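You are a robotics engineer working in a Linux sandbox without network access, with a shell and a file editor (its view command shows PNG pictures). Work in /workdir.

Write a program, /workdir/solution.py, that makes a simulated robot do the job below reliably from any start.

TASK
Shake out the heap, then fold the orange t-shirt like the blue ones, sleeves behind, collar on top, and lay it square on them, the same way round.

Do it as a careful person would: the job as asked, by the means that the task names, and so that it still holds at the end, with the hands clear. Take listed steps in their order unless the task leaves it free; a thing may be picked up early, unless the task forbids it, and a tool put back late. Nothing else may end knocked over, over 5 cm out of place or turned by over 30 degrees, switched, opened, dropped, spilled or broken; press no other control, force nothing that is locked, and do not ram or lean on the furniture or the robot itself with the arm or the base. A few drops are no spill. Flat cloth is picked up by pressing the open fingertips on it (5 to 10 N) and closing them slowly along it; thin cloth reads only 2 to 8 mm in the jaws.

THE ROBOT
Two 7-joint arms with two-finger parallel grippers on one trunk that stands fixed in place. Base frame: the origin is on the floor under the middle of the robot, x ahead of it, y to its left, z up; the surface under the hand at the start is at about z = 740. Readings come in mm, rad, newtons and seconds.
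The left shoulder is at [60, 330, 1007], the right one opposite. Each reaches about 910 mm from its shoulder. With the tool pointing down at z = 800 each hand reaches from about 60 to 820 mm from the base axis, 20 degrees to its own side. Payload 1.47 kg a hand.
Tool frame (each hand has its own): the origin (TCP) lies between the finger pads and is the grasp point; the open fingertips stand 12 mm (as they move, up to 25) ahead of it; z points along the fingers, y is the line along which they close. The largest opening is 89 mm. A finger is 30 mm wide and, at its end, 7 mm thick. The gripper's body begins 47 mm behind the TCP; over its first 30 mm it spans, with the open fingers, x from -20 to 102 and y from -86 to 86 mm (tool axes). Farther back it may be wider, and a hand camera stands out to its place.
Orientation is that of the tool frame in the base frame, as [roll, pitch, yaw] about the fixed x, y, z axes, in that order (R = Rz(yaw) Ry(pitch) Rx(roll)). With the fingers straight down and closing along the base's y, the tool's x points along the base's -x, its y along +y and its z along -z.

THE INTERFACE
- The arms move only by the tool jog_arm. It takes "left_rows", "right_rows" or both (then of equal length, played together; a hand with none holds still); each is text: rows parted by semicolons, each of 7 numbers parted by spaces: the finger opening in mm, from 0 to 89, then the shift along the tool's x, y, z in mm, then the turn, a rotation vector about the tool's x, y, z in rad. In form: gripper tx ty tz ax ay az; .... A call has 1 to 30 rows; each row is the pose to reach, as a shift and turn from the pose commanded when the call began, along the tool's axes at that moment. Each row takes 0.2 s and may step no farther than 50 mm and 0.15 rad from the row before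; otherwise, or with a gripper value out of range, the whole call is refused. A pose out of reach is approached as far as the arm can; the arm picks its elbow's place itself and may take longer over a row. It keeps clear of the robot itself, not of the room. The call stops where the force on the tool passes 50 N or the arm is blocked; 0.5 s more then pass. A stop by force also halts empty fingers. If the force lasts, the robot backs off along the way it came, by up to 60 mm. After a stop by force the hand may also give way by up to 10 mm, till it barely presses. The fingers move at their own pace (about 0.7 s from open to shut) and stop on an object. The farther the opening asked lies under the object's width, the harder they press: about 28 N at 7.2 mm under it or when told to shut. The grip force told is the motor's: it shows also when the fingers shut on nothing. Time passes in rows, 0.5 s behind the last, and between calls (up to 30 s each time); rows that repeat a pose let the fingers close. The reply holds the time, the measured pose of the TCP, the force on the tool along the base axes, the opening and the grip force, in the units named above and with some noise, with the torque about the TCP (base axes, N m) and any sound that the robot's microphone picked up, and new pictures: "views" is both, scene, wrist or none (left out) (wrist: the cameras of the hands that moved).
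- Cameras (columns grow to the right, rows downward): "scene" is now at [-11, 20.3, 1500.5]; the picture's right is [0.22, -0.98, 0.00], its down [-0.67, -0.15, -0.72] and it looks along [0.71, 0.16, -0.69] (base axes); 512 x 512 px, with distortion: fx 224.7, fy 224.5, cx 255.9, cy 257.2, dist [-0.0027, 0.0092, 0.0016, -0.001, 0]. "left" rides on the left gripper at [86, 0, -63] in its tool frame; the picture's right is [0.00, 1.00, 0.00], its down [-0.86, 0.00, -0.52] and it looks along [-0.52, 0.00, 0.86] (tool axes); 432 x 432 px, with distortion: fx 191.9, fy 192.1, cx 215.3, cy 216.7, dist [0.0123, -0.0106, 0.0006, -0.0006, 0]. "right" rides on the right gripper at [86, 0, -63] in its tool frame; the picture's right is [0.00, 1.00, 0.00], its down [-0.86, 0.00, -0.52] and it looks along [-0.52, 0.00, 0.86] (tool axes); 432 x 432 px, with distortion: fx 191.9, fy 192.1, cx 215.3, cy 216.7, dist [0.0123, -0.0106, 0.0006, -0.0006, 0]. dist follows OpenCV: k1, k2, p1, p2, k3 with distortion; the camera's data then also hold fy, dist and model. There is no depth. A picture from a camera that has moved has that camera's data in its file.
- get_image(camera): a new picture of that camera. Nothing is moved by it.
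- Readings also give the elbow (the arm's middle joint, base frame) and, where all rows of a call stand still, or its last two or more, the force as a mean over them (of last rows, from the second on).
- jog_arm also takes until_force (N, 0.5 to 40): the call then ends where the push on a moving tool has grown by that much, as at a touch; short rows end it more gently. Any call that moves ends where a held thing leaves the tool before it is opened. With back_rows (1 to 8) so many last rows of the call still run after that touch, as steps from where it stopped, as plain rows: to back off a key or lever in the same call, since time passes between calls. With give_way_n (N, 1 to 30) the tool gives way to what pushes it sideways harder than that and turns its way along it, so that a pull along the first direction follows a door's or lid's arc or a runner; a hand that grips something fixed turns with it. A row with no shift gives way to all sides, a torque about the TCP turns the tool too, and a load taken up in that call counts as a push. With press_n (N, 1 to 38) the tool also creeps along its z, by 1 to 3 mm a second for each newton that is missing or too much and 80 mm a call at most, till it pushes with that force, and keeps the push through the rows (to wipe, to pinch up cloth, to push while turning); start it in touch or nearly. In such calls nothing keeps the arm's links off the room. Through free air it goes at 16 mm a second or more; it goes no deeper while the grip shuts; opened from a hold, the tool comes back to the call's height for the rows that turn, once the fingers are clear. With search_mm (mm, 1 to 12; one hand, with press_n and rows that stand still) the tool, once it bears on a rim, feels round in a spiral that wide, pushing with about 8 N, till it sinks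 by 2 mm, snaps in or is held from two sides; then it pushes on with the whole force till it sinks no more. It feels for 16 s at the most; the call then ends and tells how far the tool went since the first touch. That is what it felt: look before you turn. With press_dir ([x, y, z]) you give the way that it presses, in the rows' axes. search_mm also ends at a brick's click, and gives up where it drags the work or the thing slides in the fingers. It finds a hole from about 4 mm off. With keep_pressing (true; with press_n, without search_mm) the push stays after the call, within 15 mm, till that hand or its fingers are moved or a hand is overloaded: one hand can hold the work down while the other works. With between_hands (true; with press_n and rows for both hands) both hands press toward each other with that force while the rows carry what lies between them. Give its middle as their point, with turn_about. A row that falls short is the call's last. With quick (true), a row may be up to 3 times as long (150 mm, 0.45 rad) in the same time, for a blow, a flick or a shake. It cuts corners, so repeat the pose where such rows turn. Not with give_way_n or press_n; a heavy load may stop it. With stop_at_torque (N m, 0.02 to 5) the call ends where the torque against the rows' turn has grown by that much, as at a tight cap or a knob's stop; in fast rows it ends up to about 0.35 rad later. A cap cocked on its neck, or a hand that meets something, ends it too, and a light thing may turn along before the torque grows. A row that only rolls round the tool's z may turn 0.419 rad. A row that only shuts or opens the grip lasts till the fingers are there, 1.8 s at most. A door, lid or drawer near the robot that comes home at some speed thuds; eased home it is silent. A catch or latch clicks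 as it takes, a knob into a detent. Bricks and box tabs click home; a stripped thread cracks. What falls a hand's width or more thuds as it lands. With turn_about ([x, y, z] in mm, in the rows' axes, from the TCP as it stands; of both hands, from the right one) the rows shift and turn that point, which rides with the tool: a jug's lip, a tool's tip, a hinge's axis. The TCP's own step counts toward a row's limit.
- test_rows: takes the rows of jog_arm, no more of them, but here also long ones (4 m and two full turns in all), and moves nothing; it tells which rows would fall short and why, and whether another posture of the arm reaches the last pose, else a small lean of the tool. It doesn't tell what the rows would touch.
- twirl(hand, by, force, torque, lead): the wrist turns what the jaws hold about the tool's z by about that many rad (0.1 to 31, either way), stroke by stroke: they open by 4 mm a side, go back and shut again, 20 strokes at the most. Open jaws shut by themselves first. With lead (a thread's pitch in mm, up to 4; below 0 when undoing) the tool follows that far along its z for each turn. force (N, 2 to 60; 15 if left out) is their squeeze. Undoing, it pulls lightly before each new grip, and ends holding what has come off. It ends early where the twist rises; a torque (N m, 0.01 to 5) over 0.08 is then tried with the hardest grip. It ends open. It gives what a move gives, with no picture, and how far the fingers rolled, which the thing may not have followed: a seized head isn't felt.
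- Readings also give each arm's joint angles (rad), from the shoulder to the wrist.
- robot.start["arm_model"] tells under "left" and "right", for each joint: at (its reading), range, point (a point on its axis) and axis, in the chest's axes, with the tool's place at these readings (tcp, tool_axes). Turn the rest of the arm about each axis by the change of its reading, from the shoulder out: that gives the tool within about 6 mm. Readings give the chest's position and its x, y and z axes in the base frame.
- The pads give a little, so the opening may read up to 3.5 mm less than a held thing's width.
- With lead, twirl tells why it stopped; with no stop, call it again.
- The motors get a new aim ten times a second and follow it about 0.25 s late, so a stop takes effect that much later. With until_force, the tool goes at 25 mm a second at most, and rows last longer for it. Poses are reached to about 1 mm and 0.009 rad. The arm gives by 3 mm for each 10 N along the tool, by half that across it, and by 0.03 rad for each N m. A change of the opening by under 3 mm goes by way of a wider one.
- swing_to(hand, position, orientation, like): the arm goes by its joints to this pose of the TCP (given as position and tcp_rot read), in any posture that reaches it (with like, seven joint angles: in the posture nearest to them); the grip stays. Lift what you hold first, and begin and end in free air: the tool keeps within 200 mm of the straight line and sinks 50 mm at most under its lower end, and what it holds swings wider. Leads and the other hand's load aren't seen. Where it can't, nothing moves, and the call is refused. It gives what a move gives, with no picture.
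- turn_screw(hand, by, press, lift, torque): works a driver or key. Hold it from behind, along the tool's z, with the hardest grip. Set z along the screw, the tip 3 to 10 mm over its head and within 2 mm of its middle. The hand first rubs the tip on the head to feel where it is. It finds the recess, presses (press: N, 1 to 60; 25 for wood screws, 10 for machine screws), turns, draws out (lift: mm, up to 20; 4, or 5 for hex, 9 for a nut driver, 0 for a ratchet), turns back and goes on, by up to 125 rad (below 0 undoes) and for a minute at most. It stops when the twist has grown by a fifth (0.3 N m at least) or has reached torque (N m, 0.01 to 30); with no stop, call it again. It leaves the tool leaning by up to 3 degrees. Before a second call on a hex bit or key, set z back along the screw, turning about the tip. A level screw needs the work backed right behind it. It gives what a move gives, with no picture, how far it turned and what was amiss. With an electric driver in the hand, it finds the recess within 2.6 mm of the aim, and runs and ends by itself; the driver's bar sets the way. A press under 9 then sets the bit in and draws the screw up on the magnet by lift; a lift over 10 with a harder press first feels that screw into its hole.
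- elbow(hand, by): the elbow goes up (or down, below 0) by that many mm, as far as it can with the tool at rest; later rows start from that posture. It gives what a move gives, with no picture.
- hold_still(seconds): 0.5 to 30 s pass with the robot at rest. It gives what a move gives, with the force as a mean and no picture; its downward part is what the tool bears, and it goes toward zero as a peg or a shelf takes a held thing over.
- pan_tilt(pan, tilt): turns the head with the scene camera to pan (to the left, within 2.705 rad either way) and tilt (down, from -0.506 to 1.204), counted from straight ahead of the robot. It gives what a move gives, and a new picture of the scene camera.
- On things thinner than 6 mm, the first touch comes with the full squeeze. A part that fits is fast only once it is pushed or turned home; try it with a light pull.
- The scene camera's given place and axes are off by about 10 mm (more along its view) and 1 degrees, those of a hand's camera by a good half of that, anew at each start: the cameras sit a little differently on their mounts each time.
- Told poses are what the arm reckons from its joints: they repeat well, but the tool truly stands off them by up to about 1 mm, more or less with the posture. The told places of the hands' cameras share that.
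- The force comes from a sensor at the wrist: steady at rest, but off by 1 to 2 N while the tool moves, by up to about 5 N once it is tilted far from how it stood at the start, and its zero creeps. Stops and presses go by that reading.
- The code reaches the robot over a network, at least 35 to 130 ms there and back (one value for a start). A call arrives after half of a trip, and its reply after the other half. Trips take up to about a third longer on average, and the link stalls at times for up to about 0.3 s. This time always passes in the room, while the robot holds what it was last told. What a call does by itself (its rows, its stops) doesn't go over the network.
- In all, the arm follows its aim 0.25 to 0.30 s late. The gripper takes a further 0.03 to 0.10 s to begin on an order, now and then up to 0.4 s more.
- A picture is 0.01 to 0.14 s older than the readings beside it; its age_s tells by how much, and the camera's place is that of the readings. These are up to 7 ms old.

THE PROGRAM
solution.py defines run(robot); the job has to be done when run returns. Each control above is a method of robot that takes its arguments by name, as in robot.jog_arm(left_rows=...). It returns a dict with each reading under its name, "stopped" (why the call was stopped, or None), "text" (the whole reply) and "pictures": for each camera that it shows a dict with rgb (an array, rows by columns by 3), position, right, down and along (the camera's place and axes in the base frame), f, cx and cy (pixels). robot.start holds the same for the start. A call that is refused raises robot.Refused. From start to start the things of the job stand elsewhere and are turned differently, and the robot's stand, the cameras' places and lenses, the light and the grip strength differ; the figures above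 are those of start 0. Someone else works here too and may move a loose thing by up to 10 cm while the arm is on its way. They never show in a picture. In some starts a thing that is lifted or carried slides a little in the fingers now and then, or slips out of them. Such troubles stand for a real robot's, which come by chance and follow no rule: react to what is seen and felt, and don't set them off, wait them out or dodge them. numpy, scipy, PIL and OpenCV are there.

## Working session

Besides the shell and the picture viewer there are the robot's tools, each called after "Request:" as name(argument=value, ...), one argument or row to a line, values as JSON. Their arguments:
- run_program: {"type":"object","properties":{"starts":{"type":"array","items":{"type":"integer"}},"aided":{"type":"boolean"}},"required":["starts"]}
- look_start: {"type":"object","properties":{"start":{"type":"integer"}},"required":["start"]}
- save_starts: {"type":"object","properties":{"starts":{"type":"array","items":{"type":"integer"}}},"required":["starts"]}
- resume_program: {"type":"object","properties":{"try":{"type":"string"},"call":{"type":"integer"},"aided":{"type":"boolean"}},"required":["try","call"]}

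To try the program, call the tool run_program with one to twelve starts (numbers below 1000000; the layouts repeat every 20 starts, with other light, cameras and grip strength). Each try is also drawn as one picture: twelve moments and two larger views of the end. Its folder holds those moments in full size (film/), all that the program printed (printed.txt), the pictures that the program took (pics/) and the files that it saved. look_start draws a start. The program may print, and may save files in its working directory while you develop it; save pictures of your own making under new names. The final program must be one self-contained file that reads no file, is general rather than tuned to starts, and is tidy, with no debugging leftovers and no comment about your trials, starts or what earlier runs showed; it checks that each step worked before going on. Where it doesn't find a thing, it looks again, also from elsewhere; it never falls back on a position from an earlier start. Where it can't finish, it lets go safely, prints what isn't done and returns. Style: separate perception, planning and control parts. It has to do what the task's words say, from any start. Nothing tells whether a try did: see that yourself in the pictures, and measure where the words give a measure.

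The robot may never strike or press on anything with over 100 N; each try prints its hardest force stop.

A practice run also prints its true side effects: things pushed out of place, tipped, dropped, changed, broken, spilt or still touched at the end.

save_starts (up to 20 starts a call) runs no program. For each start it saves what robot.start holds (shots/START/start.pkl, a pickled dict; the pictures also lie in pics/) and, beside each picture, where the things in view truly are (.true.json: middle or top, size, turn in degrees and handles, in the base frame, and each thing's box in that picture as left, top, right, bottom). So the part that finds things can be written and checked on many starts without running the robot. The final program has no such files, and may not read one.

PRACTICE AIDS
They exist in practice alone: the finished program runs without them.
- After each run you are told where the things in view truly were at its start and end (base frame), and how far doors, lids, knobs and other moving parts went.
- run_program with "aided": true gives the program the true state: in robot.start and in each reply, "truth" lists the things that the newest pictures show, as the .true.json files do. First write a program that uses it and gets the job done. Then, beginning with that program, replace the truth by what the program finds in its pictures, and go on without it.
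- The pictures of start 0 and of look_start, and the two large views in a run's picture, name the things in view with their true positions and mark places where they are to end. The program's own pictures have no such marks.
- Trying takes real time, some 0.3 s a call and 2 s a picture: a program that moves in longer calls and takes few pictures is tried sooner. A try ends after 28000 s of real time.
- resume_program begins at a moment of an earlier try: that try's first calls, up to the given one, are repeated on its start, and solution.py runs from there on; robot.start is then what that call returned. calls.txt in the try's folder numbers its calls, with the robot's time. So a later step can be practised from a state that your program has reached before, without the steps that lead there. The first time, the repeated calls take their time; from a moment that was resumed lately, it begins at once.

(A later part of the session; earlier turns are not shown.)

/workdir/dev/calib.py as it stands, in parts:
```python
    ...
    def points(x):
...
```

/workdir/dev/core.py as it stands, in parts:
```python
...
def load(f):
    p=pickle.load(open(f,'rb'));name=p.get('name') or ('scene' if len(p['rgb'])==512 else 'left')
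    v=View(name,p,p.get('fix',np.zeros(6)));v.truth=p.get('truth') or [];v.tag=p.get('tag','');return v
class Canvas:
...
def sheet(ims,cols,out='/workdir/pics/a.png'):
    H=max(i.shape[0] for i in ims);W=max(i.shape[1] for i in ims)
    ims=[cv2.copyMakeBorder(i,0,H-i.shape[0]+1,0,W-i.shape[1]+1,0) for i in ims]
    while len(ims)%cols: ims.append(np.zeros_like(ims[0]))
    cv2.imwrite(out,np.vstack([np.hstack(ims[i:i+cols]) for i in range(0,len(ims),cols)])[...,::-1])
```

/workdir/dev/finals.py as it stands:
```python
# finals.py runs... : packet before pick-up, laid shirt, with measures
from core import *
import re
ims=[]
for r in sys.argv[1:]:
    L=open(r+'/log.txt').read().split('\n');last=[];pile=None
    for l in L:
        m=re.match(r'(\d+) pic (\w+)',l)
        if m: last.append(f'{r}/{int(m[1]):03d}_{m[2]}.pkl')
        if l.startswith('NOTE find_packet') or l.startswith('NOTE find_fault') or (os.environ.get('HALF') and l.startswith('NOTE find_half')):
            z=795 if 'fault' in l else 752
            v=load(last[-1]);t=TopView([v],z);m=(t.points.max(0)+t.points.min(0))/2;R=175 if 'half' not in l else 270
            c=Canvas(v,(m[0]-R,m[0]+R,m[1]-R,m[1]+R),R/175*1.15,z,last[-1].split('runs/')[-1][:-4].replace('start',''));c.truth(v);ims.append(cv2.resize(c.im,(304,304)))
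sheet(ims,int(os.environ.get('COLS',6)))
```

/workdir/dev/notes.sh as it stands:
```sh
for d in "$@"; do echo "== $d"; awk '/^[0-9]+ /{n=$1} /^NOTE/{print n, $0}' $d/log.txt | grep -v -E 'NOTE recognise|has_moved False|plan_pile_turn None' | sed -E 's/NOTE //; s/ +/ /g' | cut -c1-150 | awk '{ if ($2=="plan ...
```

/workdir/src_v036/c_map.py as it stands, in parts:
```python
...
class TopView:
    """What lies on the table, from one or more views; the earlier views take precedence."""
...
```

View /workdir/pics/a.png

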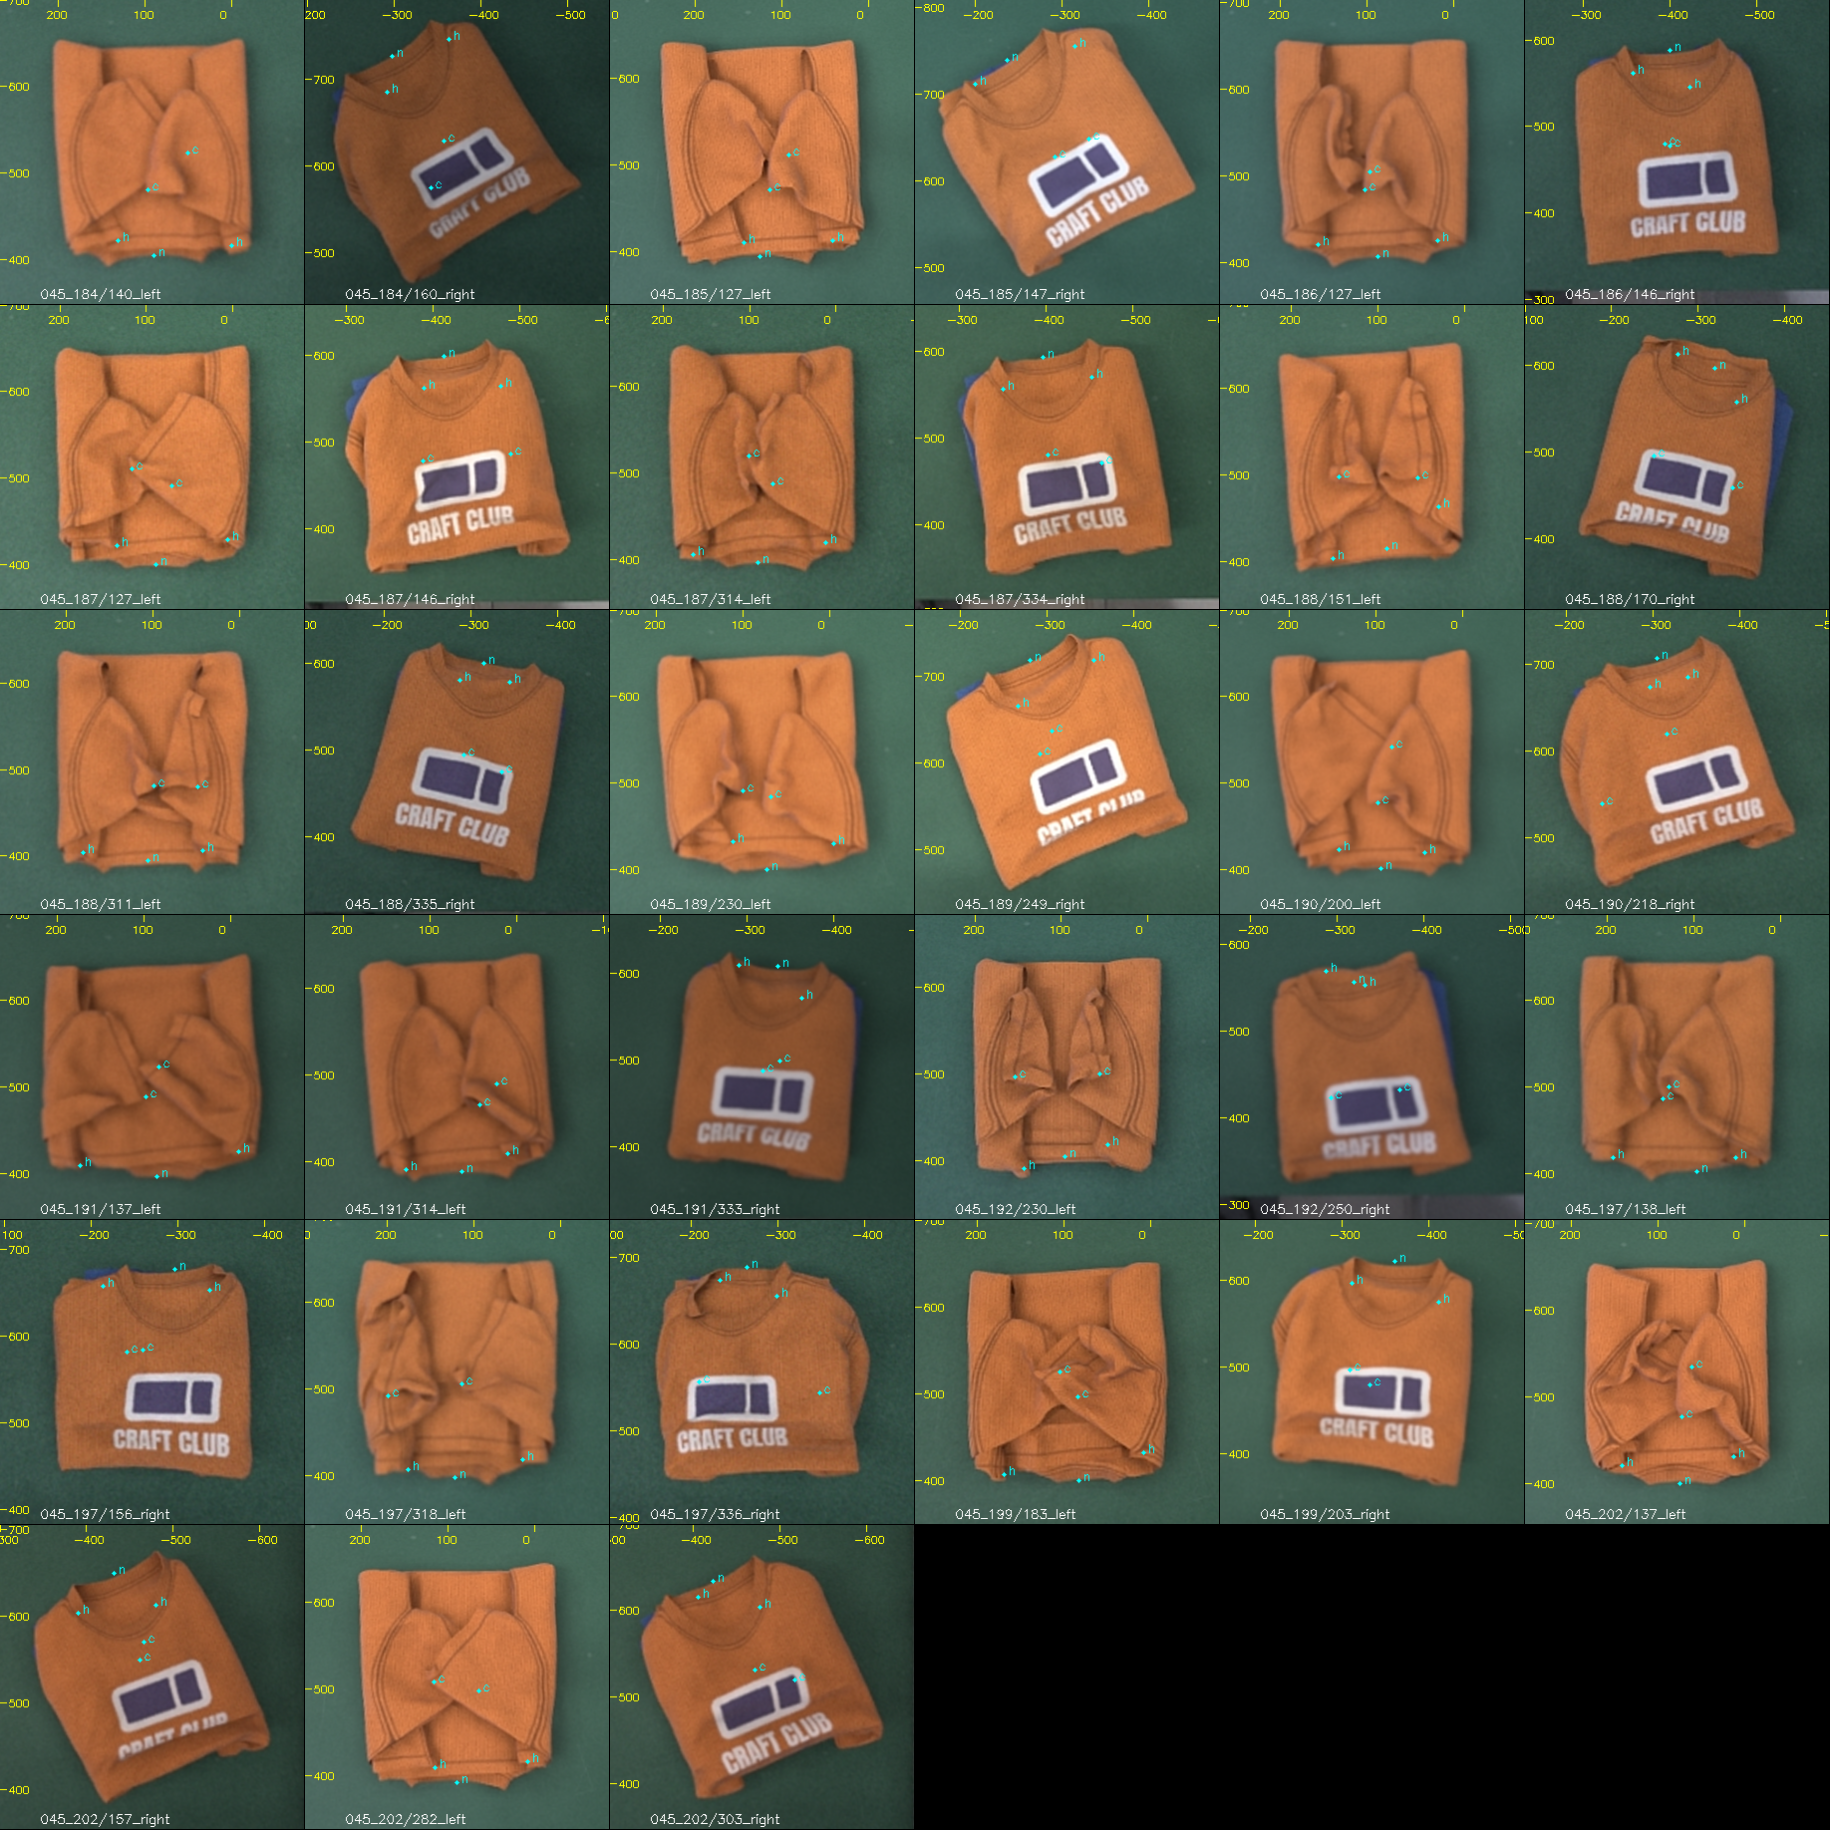

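```bash
cd /workdir; diff -r src_v036 src; cd dev; python3 finals.py ../runs/036_*
```

```text
diff -r src_v036/d_lie.py src/d_lie.py
125c125
<     edge = top.outline[(abs(v - 95) < 35) & (abs(side * u - 135) < 50)]
---
>     edge = top.outline[(abs(v - 95) < 35) & (abs(side * u - 130) < 50)]
diff -r src_v036/d_pile.py src/d_pile.py
17c17
<     """A folded shirt and the frame of its print, or None if they are not wholly in view."""
---
>     """A folded shirt, the frame of its print and the words below that; None unless all are in view."""
28c28,30
<     return shirt, patch
---
>     gap = ndimage.distance_transform_edt(~patch) * CELL
>     words = white & (gap > 6) & (gap < 40) & ndimage.binary_erosion(shirt, iterations=3)
>     return (shirt, patch, words) if words.any() else None
37c39
<     spots = [MAP_XY[patch].mean(0) for _, patch in masks]
---
>     spots = [MAP_XY[patch].mean(0) for _, patch, _ in masks]
48c50
<     up *= np.sign(up @ (MAP_XY[shirt].mean(0) - patch.mean(0)))
---
>     up *= np.sign(up @ (patch.mean(0) - MAP_XY[masks[0][2] | masks[1][2]].mean(0)))
diff -r src_v036/f_skills.py src/f_skills.py
9c9,10
< Grasp = namedtuple('Grasp', 'edge inward depth thickness yaw dip least', defaults=(18, 3, None, 0.0, EMPTY_JAWS))
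---
> Grasp = namedtuple('Grasp', 'edge inward depth thickness yaw lean dip least',
>                    defaults=(18, 3, None, None, 0.0, EMPTY_JAWS))
124c125
<             poses[hand] = yaw, lean, grasp.depth + margin + 7
---
>             poses[hand] = yaw, lean if grasp.lean is None else grasp.lean, grasp.depth + margin + 7
diff -r src_v036/g_plan.py src/g_plan.py
7c7,9
< CREASE = 114                    # the turned-over sides end this far from the middle line
---
> CREASE = 108                    # the turned-over sides end this far from the middle line
> SLANT = 0.05                    # and close in by this angle towards the collar
> SIDE_GRIP = 135                 # a side is turned over by its edge this far below the neck
9c11
< PACKET_GRIP = 34                # so much of that fold goes into the jaws
---
> PACKET_GRIP = 28                # so much of that fold goes into the jaws
10a13,14
> PACKET_LEAN = {'left': -0.5, 'right': 0.2}
> SWING = 90                      # the hanging shirt's end swings this far for each rad that the hands roll
78c82
<     edge = top.edge(frame.world((side * 200, 120)), side * frame.u, span=90)
---
>     edge = top.edge(frame.world((side * 200, SIDE_GRIP)), side * frame.u, span=90)
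83a88,93
> def plan_draw_in(crease, wanted):
>     """How far to draw a turned-over side inward, given that its crease rolls out again once let go."""
>     slack = 0 if crease is None else crease - CREASE
>     return 2 * np.clip(12 + 1.5 * slack + CREASE - wanted, 0, 28)
> 
> 
90c100,101
<                         thickness=8, yaw=PACKET_YAW[hand] + frame.angle, dip=0.34, least=3.5)
---
>                         thickness=8, yaw=PACKET_YAW[hand] + frame.angle, lean=frame.u * PACKET_LEAN[hand],
>                         dip=0.34, least=3.5)
101c112
<         sideways = -0.25 if hand == 'left' else np.interp(xy[1] - table[2], [140, 205], [-0.3, 0.25])
---
>         sideways = -0.45 if hand == 'left' else np.interp(xy[1] - table[2], [140, 230], [-0.3, 0.35])
104a116,123
> 
> 
> def offset_swing(way, frame):
>     """Shift a way against the sideways swing that leaning hands give to the hanging packet's end."""
>     twist = np.mean([[lean_of(tool_rotation(hand, np.r_[goal.tip, goal.yaw, goal.lean])) @ frame.u - PACKET_LEAN[hand]
>                       for goal in goals] for hand, goals in way.items()], 0)
>     return {hand: [goal._replace(tip=goal.tip - at(frame.u * SWING * angle, 0)) for goal, angle in zip(goals, twist)]
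>             for hand, goals in way.items()}
diff -r src_v036/h_task.py src/h_task.py
121c121
<         quarter, start, end = np.pi / 2, self.lane - 220, 130
---
>         quarter, start, end = np.pi / 2, self.lane - 220, 100
166c166,168
<             elif self.hang_by_hem(grasps) and (frame := self.lay_face_down()):
---
>             elif not self.hang_by_hem(grasps):
>                 kind = None
>             elif frame := self.lay_face_down():
188c190
<     def fold_side(self, hand, frame, top):
---
>     def fold_side(self, hand, frame, top, wanted):
194,195c196,198
<         over = frame.world((2 * side * CREASE - u, v))
<         self.hands.turn_over({hand: (at(over, TABLE_Z + 34), self.arms.state[hand][3])}, rise=0.35, tilt=0)
---
>         over = frame.world((2 * side * CREASE - u, v + 2 * SLANT * (abs(u) - CREASE)))
>         self.hands.turn_over({hand: (at(over, TABLE_Z + 34), self.arms.state[hand][3] + 2 * side * SLANT)},
>                              rise=0.35, tilt=0)
197,198c200
<         excess = 16 if crease is None else np.clip(crease - CREASE, -5, 45)
<         end = over + grasp.inward * 2 * excess
---
>         end = over + grasp.inward * plan_draw_in(crease, wanted)
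205,206c207,210
<         self.fold_side('left', frame, top)
<         self.fold_side('right', frame, self.look_at_folds(frame, 'right'))
---
>         self.fold_side('left', frame, top, CREASE)
>         top = self.look_at_folds(frame, 'right', TABLE_Z + 12)
>         excess = (find_crease(top, frame, SIDE['left']) or CREASE) - CREASE
>         self.fold_side('right', frame, top, CREASE - 0.6 * excess)
238c242
<         fold, apart = Frame((left + right) / 2, packet.frame.angle), distance(left, right)
---
>         fold, apart = Frame((left + right) / 2, packet.frame.angle), distance(left, right) - 6
240,243c244
<         self.hands.pinch({'right': grasps['right']})
<         self.hands.carry({'right': [Goal(self.arms.state['right'][:3] + [0, 0, 6], lean=fold.u * 0.45)]})
<         self.arms.move({'left': [Goal(at(left + fold.u * 70, 900), grasps['left'].yaw, 50)]}, step=120)
<         self.hands.pinch({'left': grasps['left']})
---
>         self.hands.pinch(grasps)
258,261c259,262
<         self.hands.carry(way((half + 15, hang + 30, 0), (half + OVERSHOOT, hang + 25, 0),
<                              (half + OVERSHOOT, hang - 30, 0)), step=30)
<         self.hands.carry(way((half - 30, hang - 45, 0), (half - 0.5 * hang, 0.58 * hang, 0),
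<                              (62 - half, 45, 0.2), (37 - half, 24, 0.28)), step=25)
---
>         hanging = way((half + 15, hang + 30, 0), (half + OVERSHOOT, hang + 25, 0),
>                       (half + OVERSHOOT, hang - 30, 0), (half - 30, hang - 45, 0))
>         self.hands.carry(offset_swing(hanging, self.pile.frame), step=30)
>         self.hands.carry(way((half - 0.5 * hang, 0.58 * hang, 0), (PACKET_GRIP + 19 - half, 45, 0.2), (PACKET_GRIP - 6 - half, 24, 0.28)), step=25)
```

View /workdir/pics/a.png

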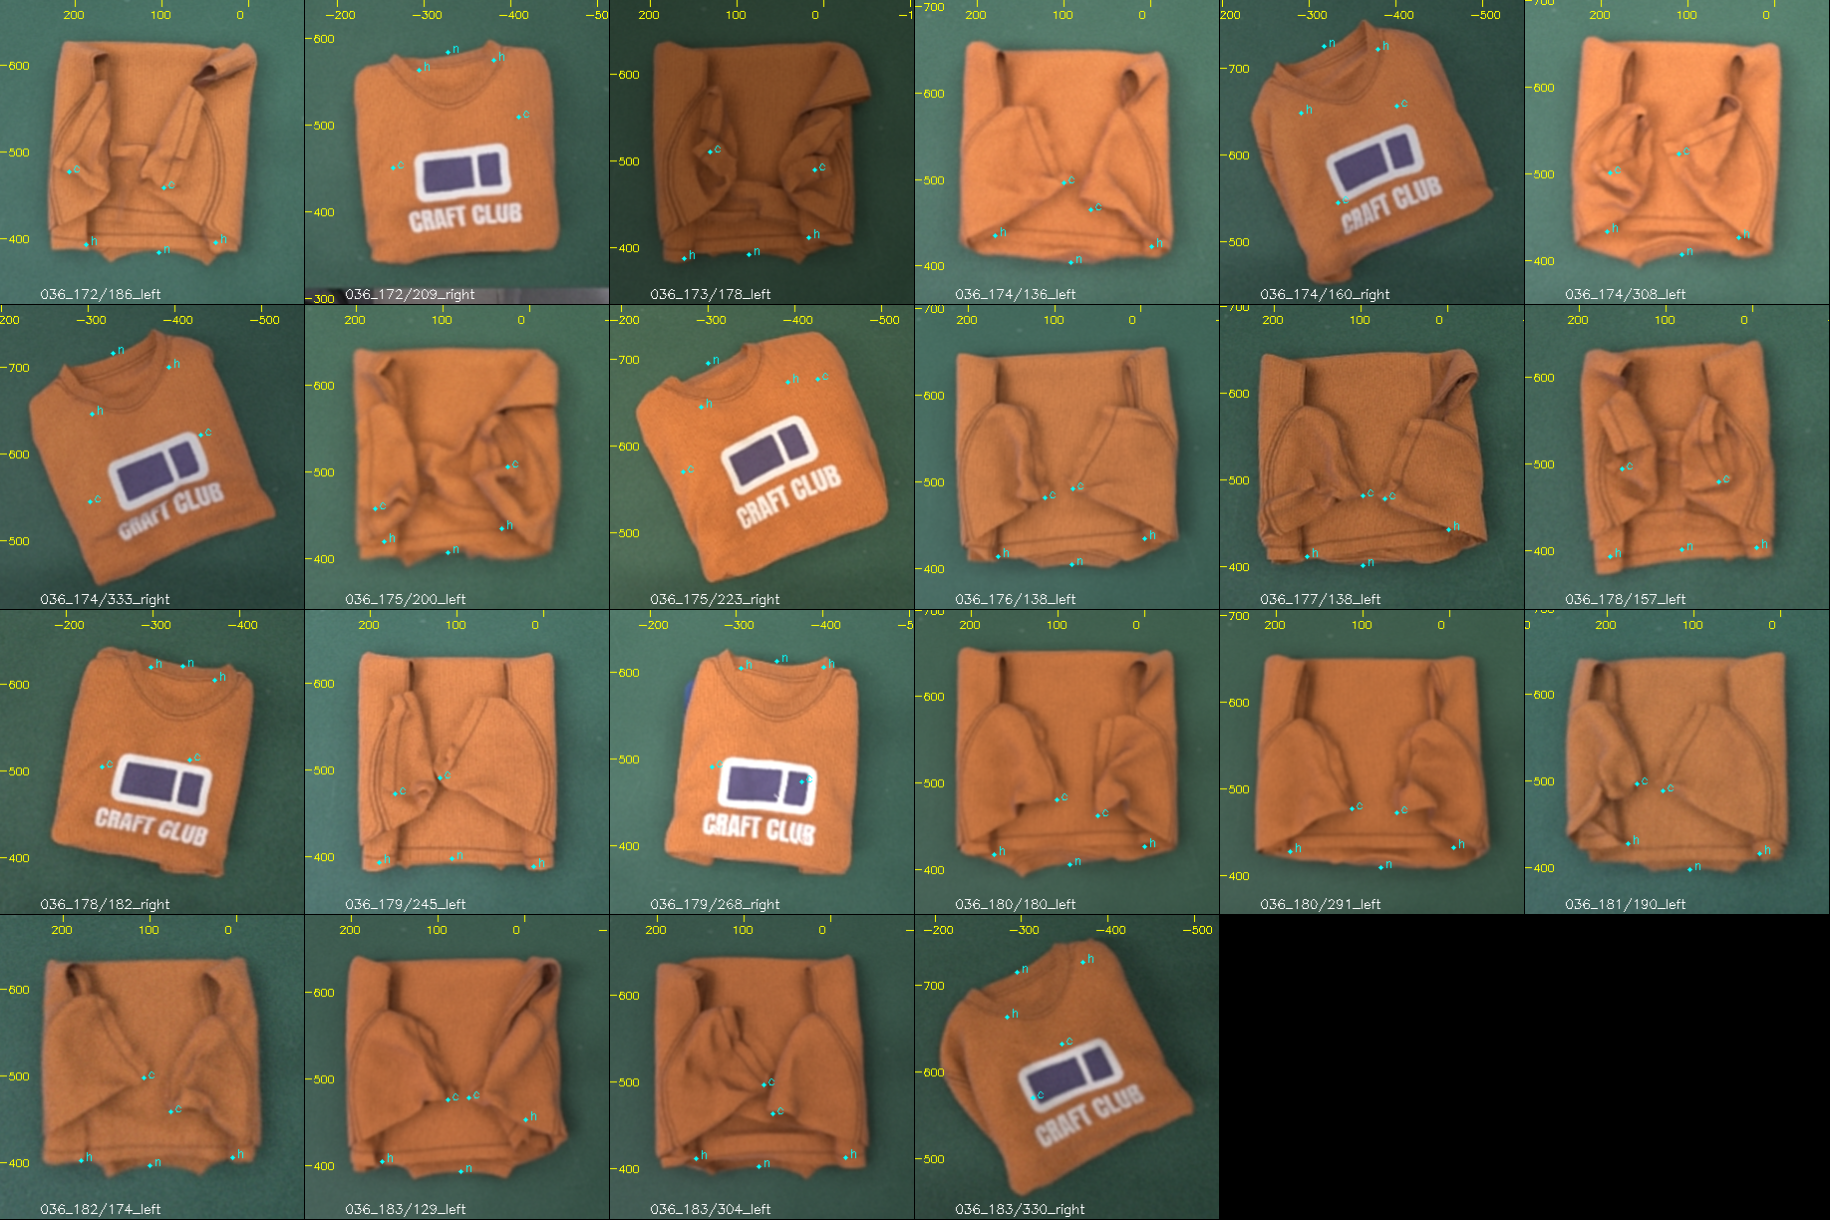

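```bash
cd /workdir/dev; cat core.py | head -60; sh notes.sh ../runs/045_start189 ../runs/045_start188 ../runs/045_start202 | grep -E "==|find_pile|find_fault|find_packet"; cat > zoom.py <<'E'
from core import *
ims=[]
for a in sys.argv[1:]:
    v=load('../runs/'+a+'.pkl');t=TopView([v],795);m=(t.points.max(0)+t.points.min(0))/2;R=160
    c=Canvas(v,(m[0]-R,m[0]+R,m[1]-R,m[1]+R),0.6,795,a);ims.append(cv2.resize(c.im,(560,560)))
sheet(ims,3)
E
python3 zoom.py 045_start189/249_right 045_start189/247_right 045_start188/170_right 045_start202/157_right 045_start199/203_right 045_start202/303_right 2>&1 | tail -3; ls ../runs/045_start189/*.pkl | tail
```

```text
import glob,pickle,sys,os
exec(''.join(open(f).read() for f in sorted(glob.glob('/workdir/src/*.py'))))
np.set_printoptions(suppress=True,precision=1,linewidth=200)
def load(f):
    p=pickle.load(open(f,'rb'));name=p.get('name') or ('scene' if len(p['rgb'])==512 else 'left')
    v=View(name,p,p.get('fix',np.zeros(6)));v.truth=p.get('truth') or [];v.tag=p.get('tag','');return v
class Canvas:
    def __init__(s,v,box,scale,z=744,label=''):
        s.box,s.s=box,scale;x0,x1,y0,y1=box
        X,Y=np.meshgrid(np.arange(x1,x0,-scale),np.arange(y1,y0,-scale),indexing='ij')
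        uv=v.project(np.dstack([X,Y,X*0+z])).astype(np.float32)
        s.im=cv2.remap(v.rgb,uv[...,0],uv[...,1],cv2.INTER_CUBIC)
        for x in range(0,1200,100):
            r=int((x1-x)/scale);cv2.line(s.im,(0,r),(6,r),(255,255,0));cv2.putText(s.im,str(x),(8,r+4),0,0.35,(255,255,0))
        for y in range(-800,800,100):
            c=int((y1-y)/scale);cv2.line(s.im,(c,0),(c,6),(255,255,0));cv2.putText(s.im,str(y),(c-12,18),0,0.35,(255,255,0))
        cv2.putText(s.im,label,(40,s.im.shape[0]-6),0,0.42,(255,255,255))
    def px(s,P): P=np.atleast_2d(P);return np.c_[(s.box[3]-P[:,1])/s.s,(s.box[1]-P[:,0])/s.s].round().astype(np.int32)
    def poly(s,P,c=(255,255,255)):
        if len(P): cv2.polylines(s.im,[s.px(P)],True,c,1)
    def dot(s,p,t='',c=(0,255,255)):
        q=tuple(int(a) for a in s.px(np.asarray(p)[:2])[0]);cv2.circle(s.im,q,2,c,-1);cv2.putText(s.im,t,(q[0]+4,q[1]),0,0.4,c)
    def truth(s,v):
        for t in v.truth:
            if 'orange' in t['name']:
                for q,n in zip(t['own_corners']+[t['neck']],['h','h','c','c','n']): s.dot(q,n)
def sheet(ims,cols,out='/workdir/pics/a.png'):
    H=max(i.shape[0] for i in ims);W=max(i.shape[1] for i in ims)
    ims=[cv2.copyMakeBorder(i,0,H-i.shape[0]+1,0,W-i.shape[1]+1,0) for i in ims]
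    while len(ims)%cols: ims.append(np.zeros_like(ims[0]))
    cv2.imwrite(out,np.vstack([np.hstack(ims[i:i+cols]) for i in range(0,len(ims),cols)])[...,::-1])
== ../runs/045_start189
216 find_pile [ 629.5 -395.1] -0.274 [213.2 238. 776.1] [ 5.2 -37.9] bulge 6.249 fill 0.901
227 find_pile [ 615.9 -316.9] 0.342 [211.8 237.3 777.1] [ 5.1 -37.3] bulge 7.005 fill 0.901
230 find_packet [399.3 71.5] 0.065 233.113 253.954 0.919
249 find_pile [ 610.7 -316.5] 0.354 [233.3 248. 807.2] [ -6.1 -29.1] bulge 6.426 fill 0.889
249 find_fault is not of the size of the blue ones edges [ -7.7 -11. ] [12.2 3.4] 0.011
261 find_pile [ 608.1 -381.1] -0.334 [235.2 250.8 804. ] [ -4.6 -29.1] bulge 7.947 fill 0.892
== ../runs/045_start188
148 find_pile [ 496.4 -297.5] -0.263 [216.1 240. 773.6] [ 5.1 -38. ] bulge 6.376 fill 0.898
151 find_packet [394.7 98.9] 0.042 213.27 254.424 0.919
170 find_pile [ 497.4 -290. ] -0.22 [207.8 250.4 814.1] [ 3.8 -31.9] bulge 13.095 fill 0.827
170 find_fault is not a rectangle edges [ 7.1 -4.4] [-0.5 4.4] 0.043
308 find_pile [ 494.8 -298.7] -0.261 [213. 237.7 778.3] [ 5.1 -37.6] bulge 6.193 fill 0.901
311 find_packet [382.3 103.7] -0.014 220.671 255.812 0.935
335 find_pile [ 490.1 -292.7] -0.239 [213.4 241. 811.4] [ 0.6 -25.9] bulge 10.953 fill 0.865
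335 find_fault None edges [ 2.3 -8.8] [ 3.3 -1.7] 0.022
== ../runs/045_start202
122 find_pile [ 539.9 -480.5] 0.266 [214.8 237.8 774.1] [ 3.5 -37.4] bulge 6.786 fill 0.9
134 find_pile [ 531.4 -464.9] 0.418 [213.3 237. 775.4] [ 4. -37.2] bulge 6.418 fill 0.902
137 find_packet [399.2 80.3] -0.004 214.273 258.248 0.927
157 find_pile [ 530.1 -467. ] 0.404 [219.2 252.7 809.7] [ -7.3 -26.8] bulge 15.583 fill 0.864
157 find_fault has something sticking out edges [ -2.7 -12. ] [1.2 8.1] -0.014
279 find_pile [ 531.4 -464.8] 0.418 [214.3 237.2 774.1] [ 3.9 -37.6] bulge 6.298 fill 0.904
282 find_packet [386.2 88.2] 0.005 228.115 258.269 0.917
303 find_pile [ 527.3 -471.7] 0.38 [227.5 244.5 810.2] [ 10.3 -31.3] bulge 22.216 fill 0.839
303 find_fault is not a rectangle edges [ -8.1 -14. ] [ 5.7 -2. ] -0.038
    p=pickle.load(open(f,'rb'));name=p.get('name') or ('scene' if len(p['rgb'])==512 else 'left')
                  ~~~~^^^^^^^^
FileNotFoundError: [Errno 2] No such file or directory: '../runs/045_start189/247_right.pkl'
../runs/045_start189/227_right.pkl
../runs/045_start189/230_left.pkl
../runs/045_start189/233_left.pkl
../runs/045_start189/234_right.pkl
../runs/045_start189/244_scene.pkl
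../runs/045_start189/246_right.pkl
../runs/045_start189/249_right.pkl
../runs/045_start189/256_scene.pkl
../runs/045_start189/258_right.pkl
../runs/045_start189/261_right.pkl
```

```bash
cd /workdir/dev; python3 zoom.py 045_start189/249_right 045_start189/246_right 045_start188/170_right 045_start202/157_right 045_start199/203_right 045_start202/303_right 2>&1 | tail -3
```

```text
(no output)
```

View /workdir/pics/a.png

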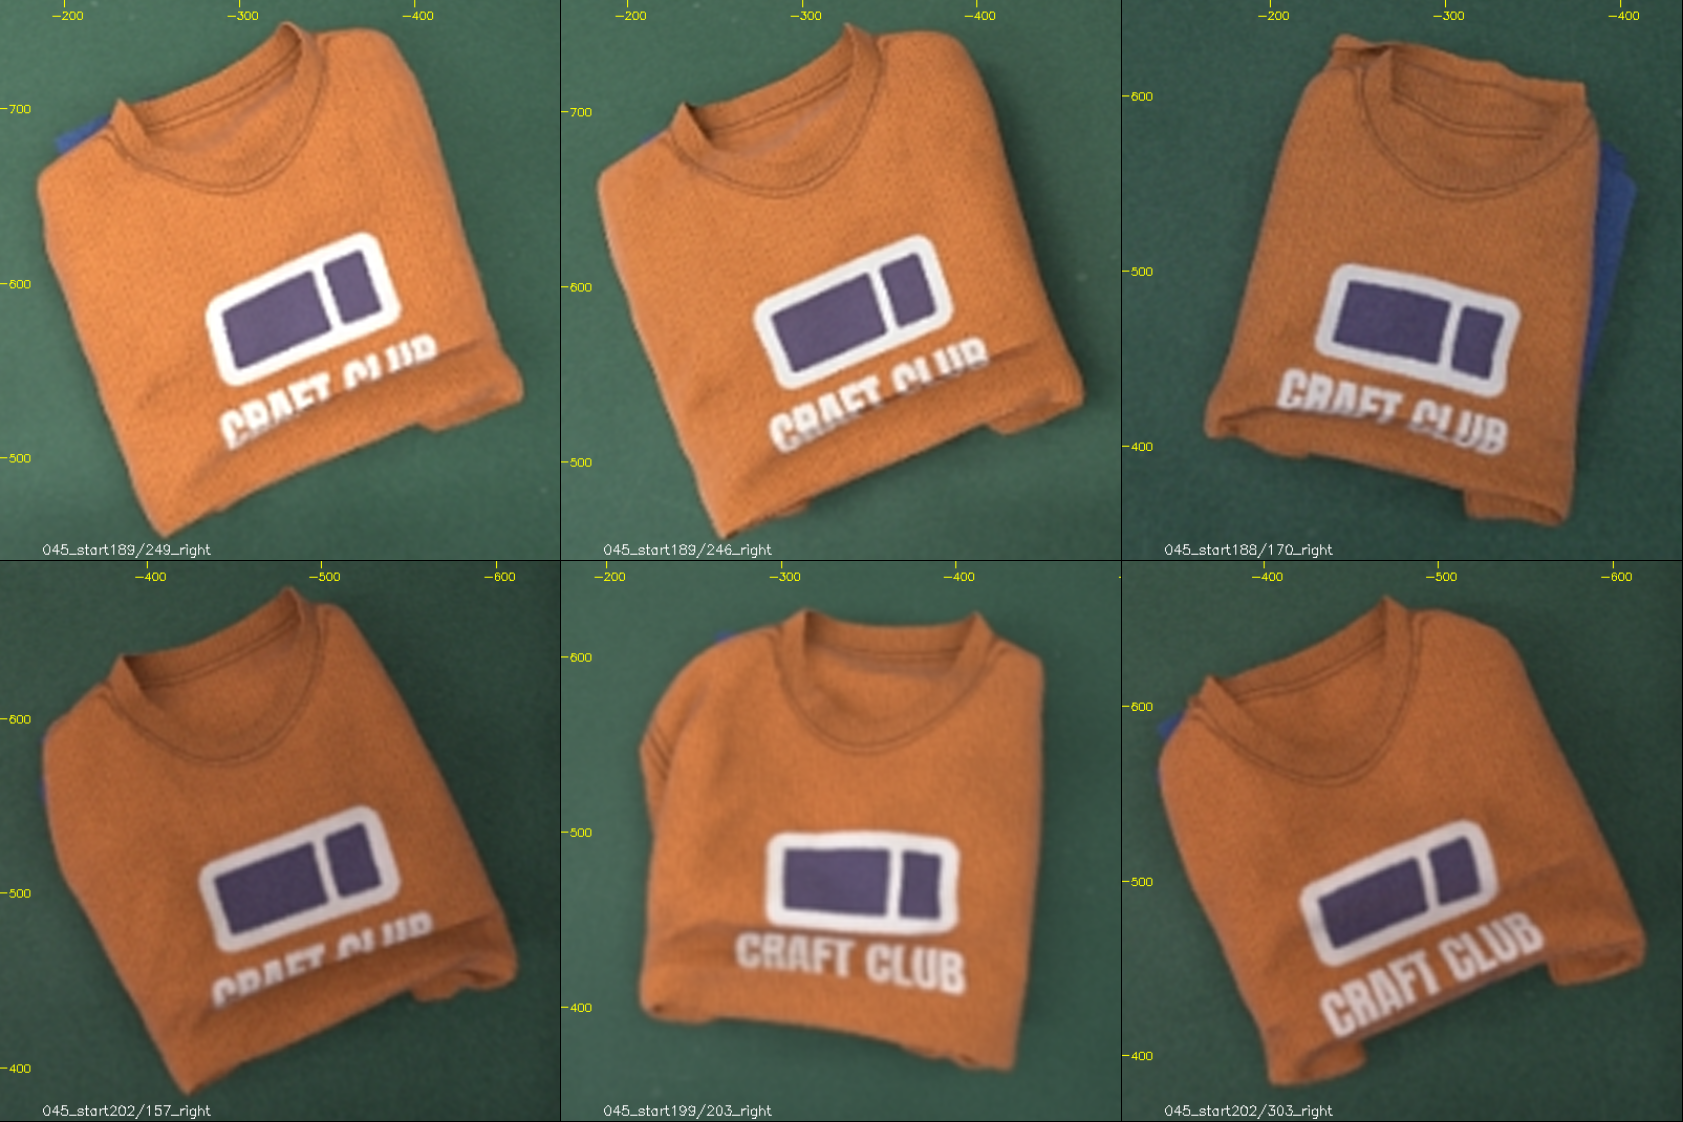

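```bash
cd /workdir/dev; python3 lays.py ../runs/03[789]_* ../runs/04[01234]_*; python3 finals.py ../runs/03[789]_* ../runs/04[01234]_*; for e in e27 e28 e29 e30 e31 e32; do echo "#### $e"; cat $e.py; done | cut -c1-220
```

```text
037_177/072 pk 236 prot  3 -1 notch  12   5 half-widths sh 100 107 mid 102 100 fold 105 103 fill 0.871 top 812 pu  11 6.9/6.4(0.7) 6.0/6.4 6.4/6.9
038_183/059 pk 232 prot  0  4 notch  17   8 half-widths sh  97 108 mid 109 106 fold 104 105 fill 0.841 top 816 pu   7 4.3/4.8(-0.4) 4.3/4.3 4.3/4.3
039_183/052 pk 230 prot  4  1 notch  11  11 half-widths sh  95  96 mid  98  97 fold 103 102 fill 0.861 top 819 pu   8 4.3/8.0(-0.9) 4.3/8.0(-0.6) 4.3/8.0(-0.7)
040_183/027 pk 229 prot  4  1 notch  17   9 half-widths sh 114 112 mid 115 115 fold 110 111 fill 0.853 top 812 pu  12 5.2/4.3 4.8/4.1(2.2) 4.8/3.6
041_183/027 pk 229 prot  4  1 notch  17  10 half-widths sh 112 112 mid 111 112 fold 107 113 fill 0.861 top 815 pu   7 5.2/4.1 4.8/3.6(1.5) 4.8/3.2
043_183/027 pk 229 prot  4  1 notch   6   1 half-widths sh 118 119 mid 116 120 fold 111 114 fill 0.876 top 808 pu   4 6.4/5.2 3.2/2.4(-0.8) 3.2/2.4
044_177/031 pk 236 prot  2 -0 notch   6   5 half-widths sh 122 122 mid 117 113 fold 113 107 fill 0.851 top 811 pu   8 5.3/8.1 4.8/4.4(1.2) 4.4/3.9
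#### e27
def run(robot):
    job=Job(robot)
    def truth(tag):
        note(tag,[{k:v for k,v in t.items() if k!='box'} for t in job.hands.robot.truth if 'shirt' in t['name']])
    job.succeeds(lambda:job.stack(Frame((411.7,56.4),0.06)));truth('laid')
    job.succeeds(job.turn_pile_back);truth('back')
    job.succeeds(job.fetch_from_pile)
    job.survey();truth('fetched')
    job.hands.park(*HANDS)
#### e28
def fwd(job):
    hem=np.array([840,job.lane]);span=Span(job.hands);span.width=min(span.width,HEM_SPAN)
    span.shake()
    span.go(*[(350,job.lane,1260,0)]*2)
    span.go((390,job.lane,1200,0),(770,job.lane,830,0),(*hem,800,0),step=110)
    top=shirt_in(job.hands.glance());find_laid_out(top,hem)
    return span
def run(robot):
    job=Job(robot)
    top=job.survey();kind,grasps=plan_lift(top,recognise(top),lambda *a:True)
    job.hands.park(*HANDS);job.hang_by_hem(grasps)
    span=Span(job.hands);span.width=min(span.width,HEM_SPAN);span.shake()
    note('print',shows_print(TopView([job.hands.glance()],TABLE_Z+150)))
    job.change_hands(span);job.hands.glance()
    span=fwd(job)
    for k in range(2):
        span.go((700,job.lane,1050,0),(700,job.lane,1260,0),step=60);span.go((700,job.lane,1260,0),(700,job.lane,1260,0))
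        job.hands.glance()
        span.go((670,job.lane,1200,0),(370,job.lane,850,0),(320,job.lane,800,0),step=110 if k else 45)
        job.hands.glance()
        span.go((400,job.lane,1000,0),(500,job.lane,1260,0),step=60)
        job.hands.glance()
        span=fwd(job)
    job.fold_in_half(Frame((390,100),0))
#### e29
def run(robot):
    job=Job(robot)
    top=job.look_at_folds(Frame((395,85),0))
    frame=Frame((395,85),0)
    for _ in range(2): frame,length=find_half_folded(top,frame)
    job.fold_in_half=lambda f:(frame,top)
    job.succeeds(lambda:job.stack(job.fold(frame)))
#### e30
PILE=Pile(Frame((608.7,-345.2),0.468),215.7,238.3,776.2,np.array([3.8,-37.4]),None)
_carry=Hands.carry
def carry(self,goals,step=45.0):
    n=max(map(len,goals.values()))
    if not SHOOT or len(goals)<2:
        _carry(self,goals,step);self.glance(-0.3);return
    for i in range(n):
        _carry(self,{h:w[i:i+1] for h,w in goals.items()},step)
        note('lean',*[lean_of(self.arms.turn(h))*100 for h in HANDS])
        self.glance(-0.3)
Hands.carry=carry
SHOOT=False
def run(robot):
    job=Job(robot);job.pile=PILE
    job.bring_pile_within_reach=lambda:None
    job.succeeds(lambda:job.stack(Frame((386,73),0.03)))
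#### e31
def run(robot):
    job=Job(robot);H=job.hands
    top=job.look_at_folds(Frame((386,73),0.03),z=TABLE_Z+12);packet=find_packet(top,0.03)
    grasps=plan_packet_grasps(top,packet)
    left,right=(grasps[h].edge for h in HANDS);fold,apart=Frame((left+right)/2,packet.frame.angle),distance(left,right)
    H.park(*HANDS)
    mv=H.arms.move
    def move(goals,step=45.0,**o):
        if 'press_n' in o:
            for a,b in ((0,4),(4,5),(5,6),(6,8)):
                dz={h:H.arms.state[h][2]-goals[h][max(a-1,0)].tip[2] for h in goals} if a else {h:0 for h in goals}
                mv({h:[g._replace(tip=g.tip+[0,0,dz[h]]) for g in w[a:b]] for h,w in goals.items()},step,**o)
                H.view('left');H.view('right')
            return True
        return mv(goals,step,**o)
    H.arms.move=move
    H.pinch(grasps)
    for back,up in ((10,40),(90,150)):
        H.carry(plan_packet_way(fold,apart,[(-PACKET_GRIP-back,TABLE_Z+up,0)],H.table),step=35)
        H.view('left');H.view('right')
#### e32
PILE=Pile(Frame((608.7,-345.2),0.468),215.7,238.3,776.2,np.array([3.8,-37.4]),None)
_carry=Hands.carry
def carry(self,goals,step=45.0):
    n=max(map(len,goals.values()))
    if not SHOOT or len(goals)<2:
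        _carry(self,goals,step);self.glance(-0.3);return
    for i in range(n):
        _carry(self,{h:w[i:i+1] for h,w in goals.items()},step)
        note('lean',*[lean_of(self.arms.turn(h))*100 for h in HANDS])
        self.glance(-0.3)
Hands.carry=carry
SHOOT=False
def run(robot):
    job=Job(robot);job.pile=PILE
    job.bring_pile_within_reach=lambda:None
    job.succeeds(lambda:job.stack(Frame((386,73),0.03)))
PACKET_GRIP=24
_way=plan_packet_way
def plan_packet_way(frame,apart,*a): return _way(frame,apart-6,*a)
```

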